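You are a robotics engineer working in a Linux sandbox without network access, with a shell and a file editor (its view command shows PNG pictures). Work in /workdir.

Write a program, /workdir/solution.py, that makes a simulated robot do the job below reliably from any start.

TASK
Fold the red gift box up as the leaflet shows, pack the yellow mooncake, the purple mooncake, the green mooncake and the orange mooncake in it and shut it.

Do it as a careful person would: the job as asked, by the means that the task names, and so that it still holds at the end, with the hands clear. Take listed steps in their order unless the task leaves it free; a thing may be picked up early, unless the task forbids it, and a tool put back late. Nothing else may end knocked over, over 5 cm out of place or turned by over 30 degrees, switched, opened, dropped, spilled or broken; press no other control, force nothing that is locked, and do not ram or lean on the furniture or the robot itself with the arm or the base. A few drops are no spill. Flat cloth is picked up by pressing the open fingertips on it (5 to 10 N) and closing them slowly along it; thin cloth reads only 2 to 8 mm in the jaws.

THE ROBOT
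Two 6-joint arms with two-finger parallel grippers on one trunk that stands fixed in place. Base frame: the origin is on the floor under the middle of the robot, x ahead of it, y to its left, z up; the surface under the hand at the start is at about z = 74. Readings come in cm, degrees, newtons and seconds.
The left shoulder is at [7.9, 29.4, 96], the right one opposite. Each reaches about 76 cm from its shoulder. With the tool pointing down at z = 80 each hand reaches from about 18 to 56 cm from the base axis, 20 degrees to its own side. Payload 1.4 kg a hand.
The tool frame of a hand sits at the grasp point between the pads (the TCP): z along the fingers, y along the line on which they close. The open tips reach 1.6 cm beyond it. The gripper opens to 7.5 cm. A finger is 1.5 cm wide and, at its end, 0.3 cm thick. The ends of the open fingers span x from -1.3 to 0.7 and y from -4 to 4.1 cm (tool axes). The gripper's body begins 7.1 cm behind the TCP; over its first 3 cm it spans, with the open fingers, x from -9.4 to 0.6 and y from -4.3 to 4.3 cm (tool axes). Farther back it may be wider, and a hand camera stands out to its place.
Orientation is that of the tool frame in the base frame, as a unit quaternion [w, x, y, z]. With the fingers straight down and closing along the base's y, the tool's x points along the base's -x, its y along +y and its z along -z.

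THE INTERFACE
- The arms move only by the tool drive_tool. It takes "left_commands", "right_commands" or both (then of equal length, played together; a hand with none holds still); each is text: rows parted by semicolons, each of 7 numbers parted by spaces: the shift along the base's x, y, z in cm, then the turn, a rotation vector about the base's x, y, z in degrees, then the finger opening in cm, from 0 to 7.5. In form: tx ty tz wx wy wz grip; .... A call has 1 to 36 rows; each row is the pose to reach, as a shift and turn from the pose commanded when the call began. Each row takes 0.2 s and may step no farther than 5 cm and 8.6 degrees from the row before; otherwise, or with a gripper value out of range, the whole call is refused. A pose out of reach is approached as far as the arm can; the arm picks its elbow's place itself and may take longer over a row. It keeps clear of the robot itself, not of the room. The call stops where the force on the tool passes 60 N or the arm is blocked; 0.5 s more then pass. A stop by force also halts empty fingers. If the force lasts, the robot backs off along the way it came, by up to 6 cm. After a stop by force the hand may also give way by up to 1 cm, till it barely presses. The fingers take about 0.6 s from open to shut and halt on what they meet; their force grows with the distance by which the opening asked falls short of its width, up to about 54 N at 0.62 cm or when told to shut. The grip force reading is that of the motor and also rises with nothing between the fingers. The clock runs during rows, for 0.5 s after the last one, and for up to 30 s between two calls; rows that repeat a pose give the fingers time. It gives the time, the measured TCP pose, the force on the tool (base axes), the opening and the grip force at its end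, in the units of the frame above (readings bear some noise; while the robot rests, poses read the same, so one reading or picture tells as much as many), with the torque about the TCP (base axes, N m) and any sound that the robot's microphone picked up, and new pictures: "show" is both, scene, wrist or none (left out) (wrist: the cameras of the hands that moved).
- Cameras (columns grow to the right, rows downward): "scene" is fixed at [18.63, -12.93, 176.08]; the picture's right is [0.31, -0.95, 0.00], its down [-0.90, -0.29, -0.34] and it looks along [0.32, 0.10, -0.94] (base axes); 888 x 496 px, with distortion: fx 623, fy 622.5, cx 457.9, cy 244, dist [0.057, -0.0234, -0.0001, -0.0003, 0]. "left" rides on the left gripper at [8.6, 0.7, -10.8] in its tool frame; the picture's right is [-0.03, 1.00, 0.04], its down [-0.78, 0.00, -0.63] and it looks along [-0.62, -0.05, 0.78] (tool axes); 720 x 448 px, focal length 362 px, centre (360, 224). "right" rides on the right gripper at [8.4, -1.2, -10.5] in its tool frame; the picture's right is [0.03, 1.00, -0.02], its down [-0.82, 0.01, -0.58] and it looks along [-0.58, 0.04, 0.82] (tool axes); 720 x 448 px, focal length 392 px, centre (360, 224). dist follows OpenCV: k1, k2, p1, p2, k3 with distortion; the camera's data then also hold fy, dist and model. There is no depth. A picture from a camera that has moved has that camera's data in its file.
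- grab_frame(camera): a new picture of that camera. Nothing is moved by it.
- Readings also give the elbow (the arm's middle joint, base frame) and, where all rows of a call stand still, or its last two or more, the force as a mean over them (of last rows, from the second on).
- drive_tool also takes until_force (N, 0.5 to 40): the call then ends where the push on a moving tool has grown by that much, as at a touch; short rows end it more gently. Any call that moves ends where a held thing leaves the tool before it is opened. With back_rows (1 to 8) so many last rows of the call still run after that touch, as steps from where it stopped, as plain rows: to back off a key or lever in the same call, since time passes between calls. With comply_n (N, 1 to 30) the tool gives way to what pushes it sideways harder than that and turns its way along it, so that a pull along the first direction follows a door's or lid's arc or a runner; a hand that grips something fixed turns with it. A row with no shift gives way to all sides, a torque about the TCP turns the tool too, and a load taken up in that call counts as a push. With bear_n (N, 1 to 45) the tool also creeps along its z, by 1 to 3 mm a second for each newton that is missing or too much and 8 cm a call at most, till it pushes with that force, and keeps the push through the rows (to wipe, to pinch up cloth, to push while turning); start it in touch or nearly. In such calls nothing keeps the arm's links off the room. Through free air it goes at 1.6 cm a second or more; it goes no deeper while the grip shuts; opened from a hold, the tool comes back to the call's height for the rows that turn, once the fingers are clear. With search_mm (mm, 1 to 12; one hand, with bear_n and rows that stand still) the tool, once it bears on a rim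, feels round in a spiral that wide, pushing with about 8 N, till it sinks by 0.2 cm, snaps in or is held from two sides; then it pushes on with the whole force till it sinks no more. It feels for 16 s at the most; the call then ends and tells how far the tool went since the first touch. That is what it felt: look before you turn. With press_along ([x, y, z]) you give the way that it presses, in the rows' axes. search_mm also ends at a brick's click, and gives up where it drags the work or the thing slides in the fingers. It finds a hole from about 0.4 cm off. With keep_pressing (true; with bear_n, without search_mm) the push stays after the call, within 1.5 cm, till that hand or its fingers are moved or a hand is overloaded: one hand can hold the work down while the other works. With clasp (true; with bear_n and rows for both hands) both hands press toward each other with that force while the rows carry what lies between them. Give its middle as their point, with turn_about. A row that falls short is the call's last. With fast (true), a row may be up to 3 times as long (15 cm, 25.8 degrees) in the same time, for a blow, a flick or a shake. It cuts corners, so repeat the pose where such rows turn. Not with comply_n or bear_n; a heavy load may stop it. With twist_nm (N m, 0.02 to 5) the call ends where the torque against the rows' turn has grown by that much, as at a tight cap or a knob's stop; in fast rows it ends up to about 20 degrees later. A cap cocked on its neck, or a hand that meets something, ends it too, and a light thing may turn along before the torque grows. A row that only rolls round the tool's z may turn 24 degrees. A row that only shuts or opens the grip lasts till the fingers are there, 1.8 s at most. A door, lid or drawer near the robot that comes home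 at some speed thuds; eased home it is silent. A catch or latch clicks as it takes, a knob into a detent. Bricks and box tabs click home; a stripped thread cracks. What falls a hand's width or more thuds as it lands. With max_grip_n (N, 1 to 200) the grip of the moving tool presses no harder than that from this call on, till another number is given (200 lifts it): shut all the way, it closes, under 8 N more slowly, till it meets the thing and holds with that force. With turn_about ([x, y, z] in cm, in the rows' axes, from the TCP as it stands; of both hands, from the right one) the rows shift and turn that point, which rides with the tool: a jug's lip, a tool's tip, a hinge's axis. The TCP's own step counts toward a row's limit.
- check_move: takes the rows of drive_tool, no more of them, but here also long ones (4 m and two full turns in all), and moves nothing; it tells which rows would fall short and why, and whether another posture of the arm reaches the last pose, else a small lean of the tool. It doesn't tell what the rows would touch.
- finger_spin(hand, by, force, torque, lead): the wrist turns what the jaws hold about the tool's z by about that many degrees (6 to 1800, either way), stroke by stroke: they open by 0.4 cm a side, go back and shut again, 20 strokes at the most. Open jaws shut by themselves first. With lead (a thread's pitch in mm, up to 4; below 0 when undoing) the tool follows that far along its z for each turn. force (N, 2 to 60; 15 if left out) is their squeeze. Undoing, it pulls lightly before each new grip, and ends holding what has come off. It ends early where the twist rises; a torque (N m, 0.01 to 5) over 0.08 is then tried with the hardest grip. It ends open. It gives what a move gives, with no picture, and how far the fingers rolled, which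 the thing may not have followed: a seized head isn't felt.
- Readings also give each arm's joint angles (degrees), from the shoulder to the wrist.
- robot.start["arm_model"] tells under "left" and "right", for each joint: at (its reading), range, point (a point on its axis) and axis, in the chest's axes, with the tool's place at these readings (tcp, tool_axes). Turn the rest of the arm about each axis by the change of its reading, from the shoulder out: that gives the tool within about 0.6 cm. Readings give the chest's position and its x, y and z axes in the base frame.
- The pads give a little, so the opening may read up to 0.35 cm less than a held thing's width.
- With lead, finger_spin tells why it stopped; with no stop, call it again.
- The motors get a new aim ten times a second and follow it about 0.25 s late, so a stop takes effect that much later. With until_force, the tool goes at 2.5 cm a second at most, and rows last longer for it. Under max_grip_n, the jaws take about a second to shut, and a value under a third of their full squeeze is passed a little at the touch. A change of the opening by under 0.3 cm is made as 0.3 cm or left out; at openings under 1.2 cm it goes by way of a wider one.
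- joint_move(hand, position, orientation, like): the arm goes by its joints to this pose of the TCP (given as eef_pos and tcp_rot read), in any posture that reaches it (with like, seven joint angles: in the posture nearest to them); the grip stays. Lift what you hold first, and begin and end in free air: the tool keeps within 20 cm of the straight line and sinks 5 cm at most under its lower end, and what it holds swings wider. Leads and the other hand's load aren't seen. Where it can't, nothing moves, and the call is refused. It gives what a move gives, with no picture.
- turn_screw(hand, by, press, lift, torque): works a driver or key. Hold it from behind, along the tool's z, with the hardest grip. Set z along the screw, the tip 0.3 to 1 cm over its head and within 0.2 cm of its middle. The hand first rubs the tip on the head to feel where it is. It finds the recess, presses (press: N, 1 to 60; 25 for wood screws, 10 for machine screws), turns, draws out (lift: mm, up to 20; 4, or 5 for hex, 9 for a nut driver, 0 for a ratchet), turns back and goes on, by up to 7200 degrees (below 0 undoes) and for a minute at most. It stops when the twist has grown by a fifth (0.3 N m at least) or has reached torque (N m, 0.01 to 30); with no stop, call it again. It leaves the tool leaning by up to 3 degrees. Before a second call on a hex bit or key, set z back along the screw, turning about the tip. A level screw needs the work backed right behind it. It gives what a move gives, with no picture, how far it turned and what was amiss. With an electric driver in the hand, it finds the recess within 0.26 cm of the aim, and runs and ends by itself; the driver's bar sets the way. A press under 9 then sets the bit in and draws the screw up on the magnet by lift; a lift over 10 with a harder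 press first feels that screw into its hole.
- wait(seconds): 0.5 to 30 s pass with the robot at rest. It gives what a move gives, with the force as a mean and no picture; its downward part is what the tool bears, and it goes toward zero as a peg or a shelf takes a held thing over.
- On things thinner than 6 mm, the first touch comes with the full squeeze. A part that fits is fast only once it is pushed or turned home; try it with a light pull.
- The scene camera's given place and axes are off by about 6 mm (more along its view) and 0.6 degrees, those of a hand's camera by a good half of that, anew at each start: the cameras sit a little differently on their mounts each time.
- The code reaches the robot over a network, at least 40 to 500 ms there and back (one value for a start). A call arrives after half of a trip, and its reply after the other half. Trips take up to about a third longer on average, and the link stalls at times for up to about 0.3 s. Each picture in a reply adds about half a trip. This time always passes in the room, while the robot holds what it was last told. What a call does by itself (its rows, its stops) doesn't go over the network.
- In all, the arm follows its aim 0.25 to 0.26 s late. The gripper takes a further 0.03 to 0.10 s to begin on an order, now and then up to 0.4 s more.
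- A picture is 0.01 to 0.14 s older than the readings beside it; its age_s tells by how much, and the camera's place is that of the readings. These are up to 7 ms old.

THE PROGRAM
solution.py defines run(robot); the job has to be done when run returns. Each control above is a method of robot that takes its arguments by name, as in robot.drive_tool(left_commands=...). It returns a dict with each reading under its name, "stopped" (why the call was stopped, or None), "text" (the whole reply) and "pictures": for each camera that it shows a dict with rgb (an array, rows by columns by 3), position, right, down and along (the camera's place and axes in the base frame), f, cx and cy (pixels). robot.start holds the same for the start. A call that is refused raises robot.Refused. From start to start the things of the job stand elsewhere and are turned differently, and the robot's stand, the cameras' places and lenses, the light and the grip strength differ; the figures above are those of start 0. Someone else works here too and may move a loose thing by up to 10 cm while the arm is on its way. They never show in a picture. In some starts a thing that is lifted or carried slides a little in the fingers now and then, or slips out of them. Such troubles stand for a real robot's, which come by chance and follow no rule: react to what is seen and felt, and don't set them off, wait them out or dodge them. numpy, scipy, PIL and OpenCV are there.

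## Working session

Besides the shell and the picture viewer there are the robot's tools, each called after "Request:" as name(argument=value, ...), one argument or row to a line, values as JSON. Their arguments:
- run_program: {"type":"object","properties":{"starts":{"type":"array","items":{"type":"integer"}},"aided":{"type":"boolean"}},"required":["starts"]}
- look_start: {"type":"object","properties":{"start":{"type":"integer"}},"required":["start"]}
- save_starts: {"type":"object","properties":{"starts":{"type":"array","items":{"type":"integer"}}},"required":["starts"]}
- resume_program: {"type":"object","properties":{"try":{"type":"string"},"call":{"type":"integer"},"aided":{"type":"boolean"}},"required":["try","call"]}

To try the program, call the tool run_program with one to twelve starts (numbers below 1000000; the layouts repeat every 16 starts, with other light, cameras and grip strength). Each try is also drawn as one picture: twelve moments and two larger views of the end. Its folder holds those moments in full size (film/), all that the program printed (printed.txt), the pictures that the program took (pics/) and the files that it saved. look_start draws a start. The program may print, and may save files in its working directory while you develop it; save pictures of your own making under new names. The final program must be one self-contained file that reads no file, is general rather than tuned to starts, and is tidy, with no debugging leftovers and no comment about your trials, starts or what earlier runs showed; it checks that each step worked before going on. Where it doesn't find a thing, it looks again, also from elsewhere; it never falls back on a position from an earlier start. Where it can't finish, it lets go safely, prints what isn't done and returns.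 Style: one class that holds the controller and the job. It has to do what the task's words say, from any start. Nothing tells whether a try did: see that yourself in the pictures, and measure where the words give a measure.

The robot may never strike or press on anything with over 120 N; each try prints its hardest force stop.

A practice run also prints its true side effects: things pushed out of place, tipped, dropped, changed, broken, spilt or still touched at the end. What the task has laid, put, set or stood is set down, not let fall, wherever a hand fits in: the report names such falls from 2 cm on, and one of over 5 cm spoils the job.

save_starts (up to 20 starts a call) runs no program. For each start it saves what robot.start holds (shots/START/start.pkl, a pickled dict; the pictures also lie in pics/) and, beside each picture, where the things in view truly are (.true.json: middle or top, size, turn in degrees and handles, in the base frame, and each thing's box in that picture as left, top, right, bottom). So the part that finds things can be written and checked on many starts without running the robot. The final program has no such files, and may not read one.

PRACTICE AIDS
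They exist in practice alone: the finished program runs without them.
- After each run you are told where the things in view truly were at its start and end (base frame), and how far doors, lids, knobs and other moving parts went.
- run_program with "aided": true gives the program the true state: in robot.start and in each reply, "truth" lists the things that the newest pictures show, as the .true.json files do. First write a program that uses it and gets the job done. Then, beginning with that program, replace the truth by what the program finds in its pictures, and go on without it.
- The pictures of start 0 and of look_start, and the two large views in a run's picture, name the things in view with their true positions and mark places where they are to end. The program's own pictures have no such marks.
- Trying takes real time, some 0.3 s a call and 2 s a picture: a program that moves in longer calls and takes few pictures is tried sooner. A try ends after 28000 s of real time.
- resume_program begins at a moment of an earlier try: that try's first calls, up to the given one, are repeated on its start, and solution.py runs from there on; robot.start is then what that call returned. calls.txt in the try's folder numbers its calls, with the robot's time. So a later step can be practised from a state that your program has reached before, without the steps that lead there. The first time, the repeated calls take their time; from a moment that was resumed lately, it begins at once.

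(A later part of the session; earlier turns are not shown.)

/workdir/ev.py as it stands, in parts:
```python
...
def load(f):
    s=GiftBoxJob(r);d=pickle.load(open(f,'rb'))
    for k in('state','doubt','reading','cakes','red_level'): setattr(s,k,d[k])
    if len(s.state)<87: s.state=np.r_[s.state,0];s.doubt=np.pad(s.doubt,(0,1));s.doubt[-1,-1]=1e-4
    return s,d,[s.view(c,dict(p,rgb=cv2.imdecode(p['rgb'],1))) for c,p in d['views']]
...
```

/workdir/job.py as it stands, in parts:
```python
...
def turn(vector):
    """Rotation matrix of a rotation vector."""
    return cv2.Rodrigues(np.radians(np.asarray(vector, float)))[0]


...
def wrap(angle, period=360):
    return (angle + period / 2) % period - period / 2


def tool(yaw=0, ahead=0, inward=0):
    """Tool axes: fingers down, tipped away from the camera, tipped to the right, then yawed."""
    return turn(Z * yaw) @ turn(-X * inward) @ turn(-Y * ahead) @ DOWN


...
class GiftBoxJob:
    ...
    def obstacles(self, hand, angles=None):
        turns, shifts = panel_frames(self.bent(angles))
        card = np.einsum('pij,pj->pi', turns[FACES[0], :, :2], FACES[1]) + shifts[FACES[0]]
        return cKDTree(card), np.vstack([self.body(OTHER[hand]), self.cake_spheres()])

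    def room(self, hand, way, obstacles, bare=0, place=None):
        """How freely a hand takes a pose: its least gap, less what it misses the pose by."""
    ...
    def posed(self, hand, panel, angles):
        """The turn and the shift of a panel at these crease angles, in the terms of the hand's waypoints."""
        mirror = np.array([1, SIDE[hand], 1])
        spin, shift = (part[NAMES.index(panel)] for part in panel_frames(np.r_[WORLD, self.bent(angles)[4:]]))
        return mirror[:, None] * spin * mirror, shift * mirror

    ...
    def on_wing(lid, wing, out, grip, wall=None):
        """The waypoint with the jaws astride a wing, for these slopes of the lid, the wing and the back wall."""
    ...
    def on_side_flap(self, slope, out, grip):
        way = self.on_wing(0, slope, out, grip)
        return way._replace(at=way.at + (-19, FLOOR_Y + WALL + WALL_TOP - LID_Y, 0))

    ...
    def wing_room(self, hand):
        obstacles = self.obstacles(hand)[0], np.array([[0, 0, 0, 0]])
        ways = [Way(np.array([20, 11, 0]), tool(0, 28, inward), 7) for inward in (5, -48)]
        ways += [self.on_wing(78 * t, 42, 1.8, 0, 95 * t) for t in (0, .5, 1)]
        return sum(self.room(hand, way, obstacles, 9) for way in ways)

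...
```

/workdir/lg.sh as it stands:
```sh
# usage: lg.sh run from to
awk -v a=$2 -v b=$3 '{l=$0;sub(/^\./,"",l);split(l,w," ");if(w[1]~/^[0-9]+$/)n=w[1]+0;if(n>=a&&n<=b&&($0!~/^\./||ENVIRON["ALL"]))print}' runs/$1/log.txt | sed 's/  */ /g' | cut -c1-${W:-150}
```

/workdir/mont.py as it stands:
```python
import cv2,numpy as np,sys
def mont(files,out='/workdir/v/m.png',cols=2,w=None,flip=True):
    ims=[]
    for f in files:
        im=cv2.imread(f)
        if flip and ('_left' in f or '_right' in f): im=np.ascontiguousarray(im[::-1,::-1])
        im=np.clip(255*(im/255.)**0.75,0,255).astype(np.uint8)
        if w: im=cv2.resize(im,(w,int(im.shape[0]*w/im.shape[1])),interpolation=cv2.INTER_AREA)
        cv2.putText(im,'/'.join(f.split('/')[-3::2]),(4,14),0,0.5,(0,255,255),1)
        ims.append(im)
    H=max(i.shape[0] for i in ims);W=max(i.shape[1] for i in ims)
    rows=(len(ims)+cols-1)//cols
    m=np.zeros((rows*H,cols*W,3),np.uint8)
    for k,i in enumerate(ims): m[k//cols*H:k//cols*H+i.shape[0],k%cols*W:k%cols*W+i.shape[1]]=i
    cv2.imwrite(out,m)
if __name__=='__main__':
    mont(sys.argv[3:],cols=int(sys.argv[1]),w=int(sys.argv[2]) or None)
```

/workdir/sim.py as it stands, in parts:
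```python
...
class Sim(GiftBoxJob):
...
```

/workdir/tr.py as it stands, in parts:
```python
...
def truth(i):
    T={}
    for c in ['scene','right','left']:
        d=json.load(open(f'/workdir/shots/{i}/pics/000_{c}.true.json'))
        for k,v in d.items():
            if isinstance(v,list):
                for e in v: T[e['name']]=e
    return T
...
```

```bash
cd /workdir && sh lg.sh 101_start15 0 596 | grep -v settle; python3 mont.py 4 480 $(ls runs/101_start15/s[0-9]*.png | sed -n 4,11p)
```

```text
== __import__('x1').fine(s,'raise_side',4,'right') from call 563 t 1018.2
== s.raise_side('right') from call 563 t 1018.2
 564 p r -1.0,21.8,5.0 e -0.0,-0.0,-0.1 w4.0 
 565 p r -1.2,21.7,2.5 e -0.2,-0.0,-0.2 w4.0 
 567 p r -1.1,21.7,2.1 e -0.1,-0.0,-0.0 w4.0 
 569 p r -0.9,21.8,2.1 e 0.1,-0.0,-0.0 w4.0 
 571 p r -1.0,19.0,2.4 e -0.0,-0.6,0.3 w4.0 riw=33
 573 p r -0.9,18.8,3.6 e 0.1,-0.4,0.3 w4.0 riw=36
 575 p r -0.9,18.1,5.6 e 0.1,-0.2,0.1 w4.0 riw=43 rwt=2 row=6
 577 p r -1.0,17.1,7.7 e -0.0,-0.0,0.1 w4.0 riw=50 rwt=5 row=12
 579 p r -0.9,15.6,9.8 e 0.1,-0.1,0.3 w4.0 riw=37
 581 p r -1.0,13.7,11.3 e -0.0,-0.3,0.4 w4.0 
 583 p r -1.1,11.8,12.3 e -0.1,-0.4,0.4 w4.0 
 585 p r -1.2,9.6,12.5 e -0.2,-0.4,0.1 w4.0 
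 587 p r -1.2,7.5,12.6 e -0.2,-0.4,0.1 w4.0 
 589 p r -1.0,5.4,12.4 e 0.0,-0.5,0.1 w4.0 
 591 p r -1.1,4.4,12.0 e -0.1,-0.4,-0.0 w4.0 
 594 p r -1.0,9.4,12.9 e -0.0,-0.2,0.1 w4.0 
 596 p r -0.9,13.6,11.6 e 0.1,-0.1,0.1 w4.0 
```

View /workdir/v/m.png

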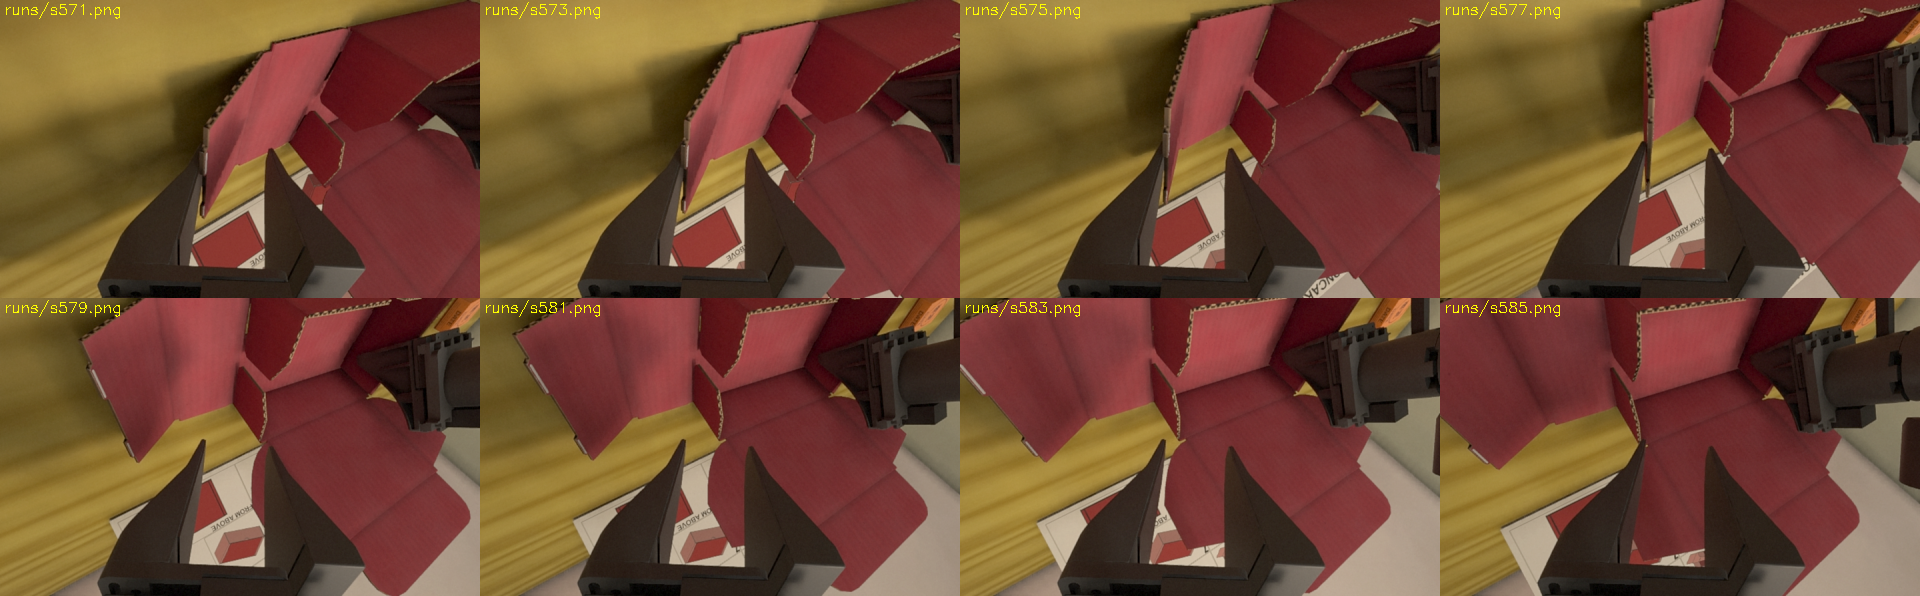

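```bash
cd /workdir && ALL=1 sh lg.sh 098_start9 28 33; ALL=1 sh lg.sh 098_start3 84 92; sh lg.sh 098_start7 120 135 | grep -v settle; ls runs/098_start9/pics | tr '\n' ' ' | cut -c1-700; grep -n grab runs/098_start9/calls.txt | head -20 | cut -c1-50 | tr '\n' ' '
```

```text
. 29 travel l -13.0,27.1,19.8 e 0.6,-0.1,0.4 w7.5 
 31 MEAS gre d0.1 NONE
. 33 travel l -5.1,27.7,10.6 e -1.2,0.2,-0.3 w7.5 
. 84 travel l 28.0,24.4,6.0 e 0.0,-0.2,-0.0 w7.5 
 85 settle l 27.8,24.7,6.0 e -0.2,0.1,0.0 w7.5 
 86 settle l 27.9,24.7,6.1 e -0.1,0.2,0.1 w7.5 
 87 settle l 28.2,24.6,6.3 e 0.2,0.0,0.3 w7.5 
 88 settle l 27.9,24.5,5.9 e -0.1,-0.1,-0.1 w7.5 
 89 MEAS yel d2.0 NONE
. 90 travel l 20.6,25.7,9.0 e 0.3,-0.0,0.3 w7.5 
 91 MEAS yel d2.0 0.63 err 2.0,-0.2 y-1 sz0.1 h37
. 92 travel l 28.0,24.8,5.9 e -0.1,-0.0,-0.1 w7.5 
 122 MEAS gre d1.2 0.76 err 1.1,-0.5 y-1 sz0.2 h118
 128 MEAS gre d1.2 0.61 err 2.0,-0.9 y-1 sz0.4 h91
 129 pick l 23.2,-20.4,4.1 e 0.0,-0.2,0.5 w7.5 
 132 pick l 23.4,-20.6,1.8 e 0.3,-0.3,0.8 w7.5 arm:0.5 table:0.1 
 133 squeeze l 23.4,-20.5,1.5 e 0.3,-0.3,0.4 w5.8 arm:-1.2 table:0.1 gre(70.3 4.3 76.0 -15 t0)
 134 squeeze l 23.4,-20.5,1.5 e 0.3,-0.3,0.4 w5.8 arm:-1.2 table:0.1 
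 135 pick l 23.1,-20.1,4.7 e -0.1,0.1,-0.3 w5.8 arm:-0.8 gre(69.8 4.6 79.1 -14 t2)
EXC Unfinished('the left hand has no free way') [('make_room', 1762), ('set_aside', 1679), ('put', 1630), ('travel', 941)]
END 135 t190 box(41.7 15.5 75.0 20 t0) yel(36.9 58.2 76.0 43 t0) pur(50.2 -21.0 76.0 -5 t0) gre(69.8 4.6 79.1 -14 t2) ora(50.0 57.9 76.0 33 t0)
000_left.json 000_left.png 000_right.json 000_right.png 000_scene.json 000_scene.png 004_left.json 004_left.png 006_left.json 006_left.png 008_left.json 008_left.png 011_left.json 011_left.png 013_left.json 013_left.png 017_right.json 017_right.png 019_right.json 019_right.png 022_right.json 022_right.png 024_right.json 024_right.png 027_right.json 027_right.png 029_scene.json 029_scene.png 030_scene.json 030_scene.png 032_right.json 032_right.png 033_scene.json 033_scene.png 036_left.json 036_left.png 037_scene.json 037_scene.png 040_left.json 040_left.png 041_scene.json 041_scene.png 043_right.json 043_right.png 044_scene.json 044_scene.png 046_left.json 046_left.png 047_scene.json 047_sce
3:3 5.4 s grab_frame 5:5 8.0 s grab_frame 7:7 9.7 s grab_frame 9:9 14.2 s grab_frame 11:11 16.6 s grab_frame 14:14 22.5 s grab_frame 16:16 25.3 s grab_frame 18:18 27.8 s grab_frame 20:20 30.6 s grab_frame 22:22 34.6 s grab_frame 24:24 36.6 s grab_frame 25:25 38.5 s grab_frame 27:27 41.8 s grab_frame 28:28 42.1 s grab_frame 30:30 44.8 s grab_frame 31:31 45.3 s grab_frame 34:34 49.9 s grab_frame 35:35 50.3 s grab_frame 37:37 52.9 s grab_frame 38:38 53.2 s grab_frame 
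```

```bash
cd /workdir && python3 mont.py 3 600 runs/098_start9/pics/{033_scene,036_left,040_left}.png runs/098_start7/film/11*.png $(ls runs/098_start3/pics/*left.png | sed -n '13,14p')
```

```text
(no output)
```

View /workdir/v/m.png

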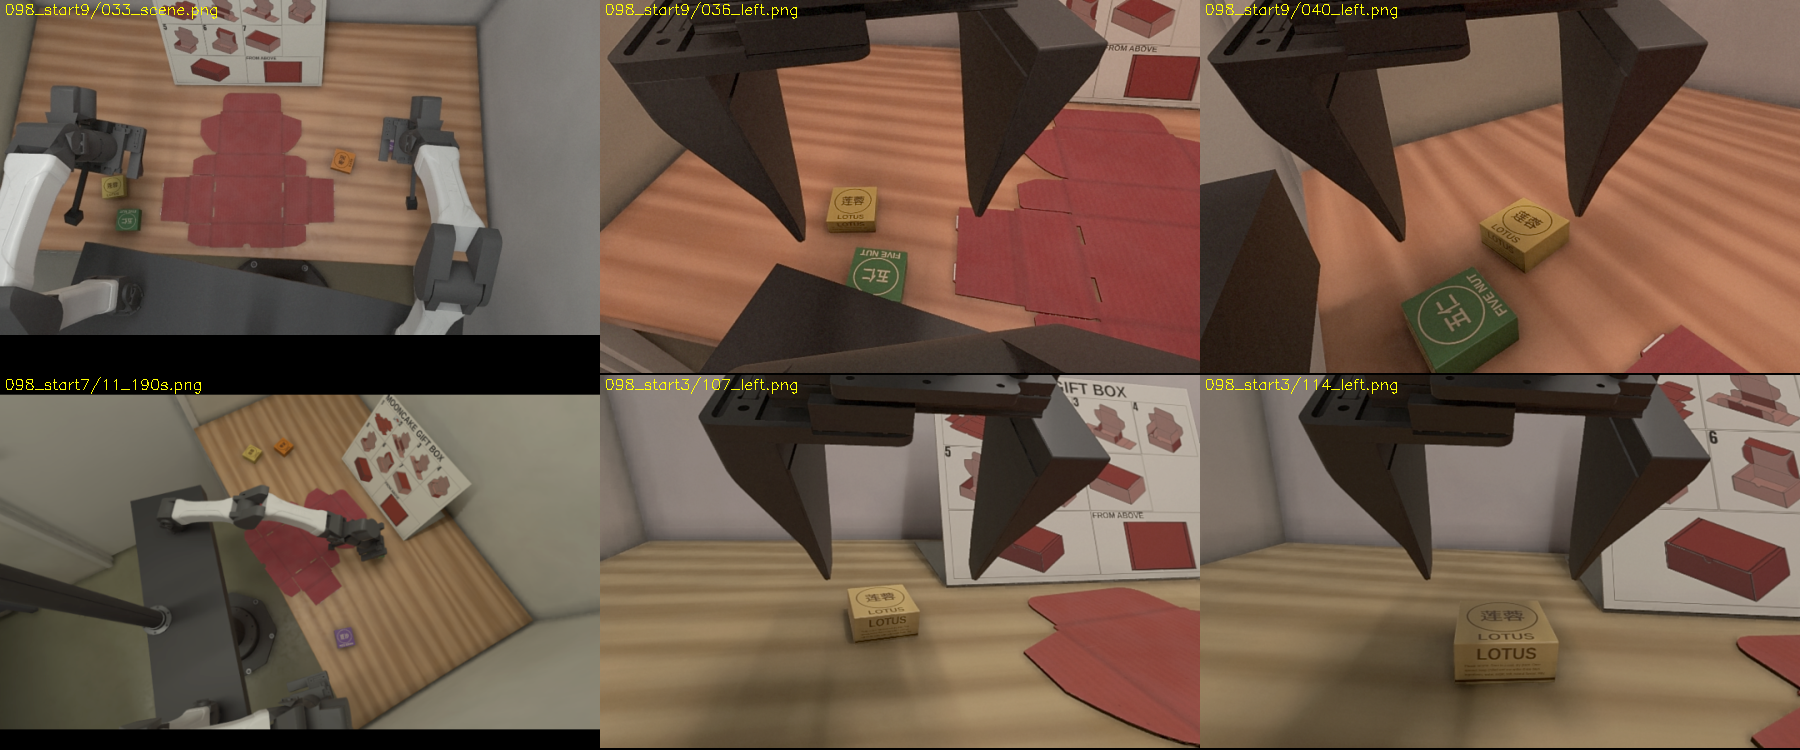

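```bash
cd /workdir && for k in 097_start12 097_start0 097_start2; do echo $k; grep -E "roll_side|lower_ear" runs/$k/log.txt | head -12 | sed 's/  */ /g' | cut -c1-140; done
```

```text
097_start12
 526 lower_ear l 3.6,10.1,4.0 e -0.9,0.2,-0.2 w0.2 box(51.1 -5.0 73.5 -2 t0) bw=62
 527 lower_ear l 3.4,10.0,3.5 e -0.5,0.2,-0.2 w0.2 box(52.0 -5.4 73.5 1 t0) lbe=80 bw=72
 532 roll_side r 0.3,19.5,7.3 e -0.2,-0.4,-0.0 w6.1 
 537 roll_side r 1.6,9.5,9.1 e 0.5,0.1,0.5 w6.1 riw=35 rwt=6 rfe=90 row=90 rbe=90
 538 roll_side r 2.6,8.1,8.3 e 0.9,0.1,0.9 w6.1 riw=47 rwt=11
 539 roll_side r 3.5,7.5,7.5 e 1.3,-0.2,1.5 w6.1 riw=58 rwt=13
 540 roll_side r 2.9,7.6,4.7 e 0.1,0.0,-0.1 w5.4 box(51.9 -5.2 73.5 -1 t0) riw=98 rfe=93
 541 lower_ear l 3.3,10.2,3.0 e -0.1,-0.0,-0.0 w0.2 riw=101 lbe=83 rfe=90 bw=83
 542 lower_ear l 2.9,10.2,2.9 e 0.0,-0.1,0.5 w0.2 table:0.1 box(51.7 -5.1 73.8 -2 t2) riw=110 rwt=10 bw=87 rlw=22
 543 roll_side r 2.4,8.0,3.0 e -0.4,-0.0,-0.4 w4.4 riw=128
 544 roll_side r 2.5,8.5,2.3 e -0.3,-0.0,-0.2 w3.4 riw=138 rwt=15 rlw=41
 545 roll_side r 2.9,8.4,2.3 e 0.1,-0.7,0.1 w2.6 box(52.0 -5.0 73.5 0 t0) riw=134 rwt=23 rlw=70
097_start0
 439 lower_ear r 4.0,10.2,4.6 e -1.0,0.5,-0.1 w0.2 box(50.1 4.0 74.2 -11 t0) bw=57
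 440 lower_ear r 2.9,10.2,4.1 e -1.1,0.5,-0.2 w0.2 bw=70
 445 roll_side l 0.2,20.4,6.3 e -0.3,-0.1,-0.4 w6.0 
 450 roll_side l 1.2,9.6,8.9 e 0.2,0.3,0.2 w6.0 lfe=90 lwt=7 low=90 liw=31 lbe=91
 451 roll_side l 2.6,8.4,8.5 e 0.9,0.4,1.1 w6.0 lwt=12 liw=41
 452 roll_side l 3.4,7.9,7.7 e 1.1,0.2,1.6 w6.0 lwt=14 liw=55
 453 roll_side l 2.8,7.6,4.8 e -0.0,-0.0,-0.1 w5.4 liw=96
 454 lower_ear r 3.1,9.9,3.6 e -0.1,-0.1,0.1 w0.2 lwt=12 liw=99
 455 lower_ear r 2.5,10.0,2.7 e -0.1,-0.0,-0.2 w0.2 lwt=10 low=88 liw=104 bw=92 llw=-3
 456 roll_side l 2.6,8.2,3.1 e -0.2,0.1,-0.3 w4.2 liw=125
 457 roll_side l 2.6,8.5,2.5 e -0.2,-0.0,-0.1 w3.0 lwt=12 low=90 liw=137
 458 roll_side l 2.6,8.8,2.3 e -0.2,-0.3,0.2 w2.4 lwt=26 liw=133
097_start2
 494 lower_ear l 3.6,10.5,3.5 e -0.9,0.7,-0.5 w0.2 box(48.0 -9.0 75.1 -2 t0) bw=59
 495 lower_ear l 3.3,10.3,2.9 e -0.5,0.5,-0.6 w0.2 box(48.7 -9.4 75.1 0 t0) lbe=79 bw=73
 500 roll_side r 0.1,19.8,6.6 e -0.4,-0.4,-0.4 w6.0 
 505 roll_side r 1.5,9.5,9.1 e 0.4,0.2,0.5 w6.0 row=90 rwt=6 rfe=90 riw=34
 506 roll_side r 2.4,8.3,8.3 e 0.8,0.3,0.9 w6.0 rwt=12 riw=47
 507 roll_side r 3.4,7.6,7.5 e 1.2,-0.1,1.4 w6.0 riw=59
 508 roll_side r 3.0,8.0,4.7 e 0.2,0.3,-0.1 w5.3 rfe=92 riw=99
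 509 lower_ear l 2.6,10.1,2.4 e -0.0,-0.0,0.2 w0.2 riw=108
 510 lower_ear l 3.0,9.1,3.2 e 0.8,-1.0,1.8 w0.3 table:-1.7 box(48.8 -9.9 75.8 -4 t7) rfe=90 riw=118 lbe=82 lfe=92 bw=78
 511 roll_side r 2.8,8.4,3.7 e -0.0,0.4,0.3 w4.7 rwt=17
 512 roll_side r 3.5,8.0,3.9 e 0.7,-0.5,1.4 w4.7 box(49.5 -9.5 75.8 -1 t7) rwt=22 riw=113
 513 roll_side r 3.8,7.8,4.1 e 1.0,-1.2,2.0 w4.4 rwt=25
```

```bash
cd /workdir && cat > t35.py <<'E'
from t23 import *
print('tilt',(20,35,48,60,72,85,100))
for p in ((44,0,0),(42,4,-9),(41,7,-2),(37,11,-12),(32,0,-10),(41,9,20),(32,-6,-18),(45,13,37),(47,0,0)):
  o=''
  for bw in (37,60):
    s=Sim((p[0],p[1],74,p[2]),bw=bw,llw=27);s.leaflet[0]=110;ob=s.obstacles('left');r=[]
    spin,shift=s.posed('left','left lid wing',{})
    for t in (20,35,48,60,72,85,100):
        w=Way(spin@(FLOOR_X+WALL+(4.5 if t>65 else 7.5),LID_Y+2.8,.15)+shift,spin@turn(Y*90)@tool(-90,t),4);r.append(s.room('left',w,ob,9))
    o+=' | '+' '.join('%4.1f'%x for x in r)
  print('%-14s'%(p,),o)
E
python3 t35.py
```

```text
tilt (20, 35, 48, 60, 72, 85, 100)
(44, 0, 0)      | -9.6 -6.8 -4.2 -1.9  1.5  2.0  2.0 | -9.9 -1.1  1.1  2.0  2.0  2.0  0.4
(42, 4, -9)     | -21.7 -7.6 -5.3 -3.2 -0.0  2.0  2.0 | -6.3 -4.7  0.1  1.8  2.0  2.0  0.4
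(41, 7, -2)     | -13.7 -12.4 -3.6 -1.5  1.6  2.0  2.0 | -6.0 -3.9  1.8  2.0  2.0  2.0  0.4
(37, 11, -12)   | -8.3 -6.7 -5.1 -3.3 -2.1  2.0  2.0 | -18.0 -0.1  1.2  2.0  2.0  2.0  0.4
(32, 0, -10)    | -6.0 -3.5 -1.2  0.6  2.0  2.0  2.0 | -20.0  1.9  2.0  2.0  2.0  2.0  0.4
(41, 9, 20)     | -9.6 -7.5  0.9  2.0  2.0  2.0  2.0 | -1.0  1.9  2.0  2.0  2.0  2.0  0.4
(32, -6, -18)   | -16.6 -5.8 -3.4 -1.2  2.0  2.0  2.0 | -2.4  0.0  2.0  2.0  2.0  2.0  0.4
(45, 13, 37)    | -12.7  0.2  2.0  2.0  2.0  2.0  2.0 | -0.7  1.9  2.0  2.0  2.0  2.0  0.5
(47, 0, 0)      | -10.9 -8.1 -5.5 -3.1  0.3  2.0  2.0 | -5.0 -2.4 -0.2  1.8  2.0  2.0  0.4
```

```bash
cd /workdir && cat > t35.py <<'E'
from t23 import *
SK=(-20,-5,12,25,40);print('skew',SK)
def skew(w,k): return w._replace(axes=w.axes@turn(-Y*(k-12)))
for i,h,ps in ((1,'left',((30.5,-1.2,-54),(33,5,-33),(35,10,-12))),(8,'left',((23.3,-22.5,-40),(30,-15,-25),(38,-8,-10),(41,-6,-3)))):
  for p in ps:
    s=Sim((p[0],p[1],74,p[2]),liw=22);s.leaflet=pickle.load(open('leaf.pkl','rb'))[i];s.leaflet[2]=74;ob=s.obstacles(h)[0],np.zeros((1,4))
    print(i,p,' '.join('%4.1f'%s.room(h,skew(s.on_side_flap(37,3.6,4),k),ob,9) for k in SK))
print(skew(s.on_wing(0,42,1.8,0),40).axes[:,2])
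for i in range(16):
    T=tr.truth(i);b=T['red gift box'];p=(*b['centre'][:2],74,wrap(b['yaw']+90))
    if i==1:p=(35,10,74,-12)
    if i==8:p=(40,-4,74,-6)
    s=Sim(p);s.leaflet=pickle.load(open('leaf.pkl','rb'))[i];s.leaflet[2]=74;h=max(SIDE,key=s.wing_room);ob=s.obstacles(h)[0],np.zeros((1,4))
    print(i,h[0],'%.1f'%s.wing_room(h),' '.join('%4.1f'%min(s.room(h,skew(s.on_wing(78*t,42,1.8,0,95*t),k),ob,9) for t in (0,.5,1)) for k in SK),'lever',' '.join('%4.1f'%min(s.room(h,Way(np.array([20,11,0]),tool(0,a,n),7),ob,9) for n in (5,-48)) for a in (15,28,38)))
E
python3 t35.py
```

```text
skew (-20, -5, 12, 25, 40)
1 (30.5, -1.2, -54) -12.7 -10.6 -9.0  2.0  2.0
1 (33, 5, -33) -2.5  0.0  2.0  2.0  2.0
1 (35, 10, -12)  0.2  2.0  2.0  2.0  2.0
8 (23.3, -22.5, -40) -4.9  1.4  2.0  2.0  2.0
8 (30, -15, -25)  0.7  2.0  2.0  2.0  2.0
8 (38, -8, -10)  1.4  1.6  2.0  2.0  2.0
8 (41, -6, -3) -1.4 -0.9  1.8  2.0  2.0
[ 0.6 -0.6 -0.5]
0 l 6.8 -3.9 -0.7  0.3 -2.4 -5.5 lever -1.8  0.5  1.2
1 l 8.4 -4.3 -1.2  0.7 -2.0 -5.0 lever  1.7  1.7  1.2
2 r 7.2 -3.0  0.2  0.0 -2.7 -5.8 lever -1.1  1.2  1.2
3 r 7.1 -5.0 -1.8  0.6 -2.1 -5.2 lever -1.7  0.7  1.2
4 l 6.8 -1.9  1.3 -0.3 -3.0 -6.1 lever -1.2  1.0  1.2
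5 l 6.6 -4.8 -1.6  0.6 -2.1 -5.3 lever -2.3  0.0  1.2
6 l 6.0  1.2  2.0 -1.0 -3.7 -6.9 lever -1.1  1.0  1.2
7 l 7.3 -1.6  1.6 -0.4 -3.1 -6.2 lever  0.2  1.7  1.2
8 r 1.8 -7.9 -4.6 -2.8 -2.8 -6.0 lever -1.6  0.7  1.2
9 l 7.0 -1.3  2.0 -0.7 -3.4 -6.5 lever  2.0  1.7  1.2
10 l 4.9  1.4  2.0 -0.7 -3.4 -6.4 lever -6.8 -0.4  0.5
11 l 6.3 -2.3  0.9 -0.2 -2.9 -6.0 lever -1.9  0.4  1.2
12 r 7.3 -1.4  1.8 -0.4 -3.1 -6.1 lever  0.9  1.7  1.2
13 r 4.9 -4.0 -0.8  0.4 -2.3 -5.4 lever -3.8 -1.5 -0.1
14 l 6.6 -0.3  2.0 -0.7 -3.5 -6.6 lever -0.7  1.4  1.2
15 l 6.1 -3.4 -0.3 -0.3 -3.0 -6.2 lever -1.9  0.4  1.2
```

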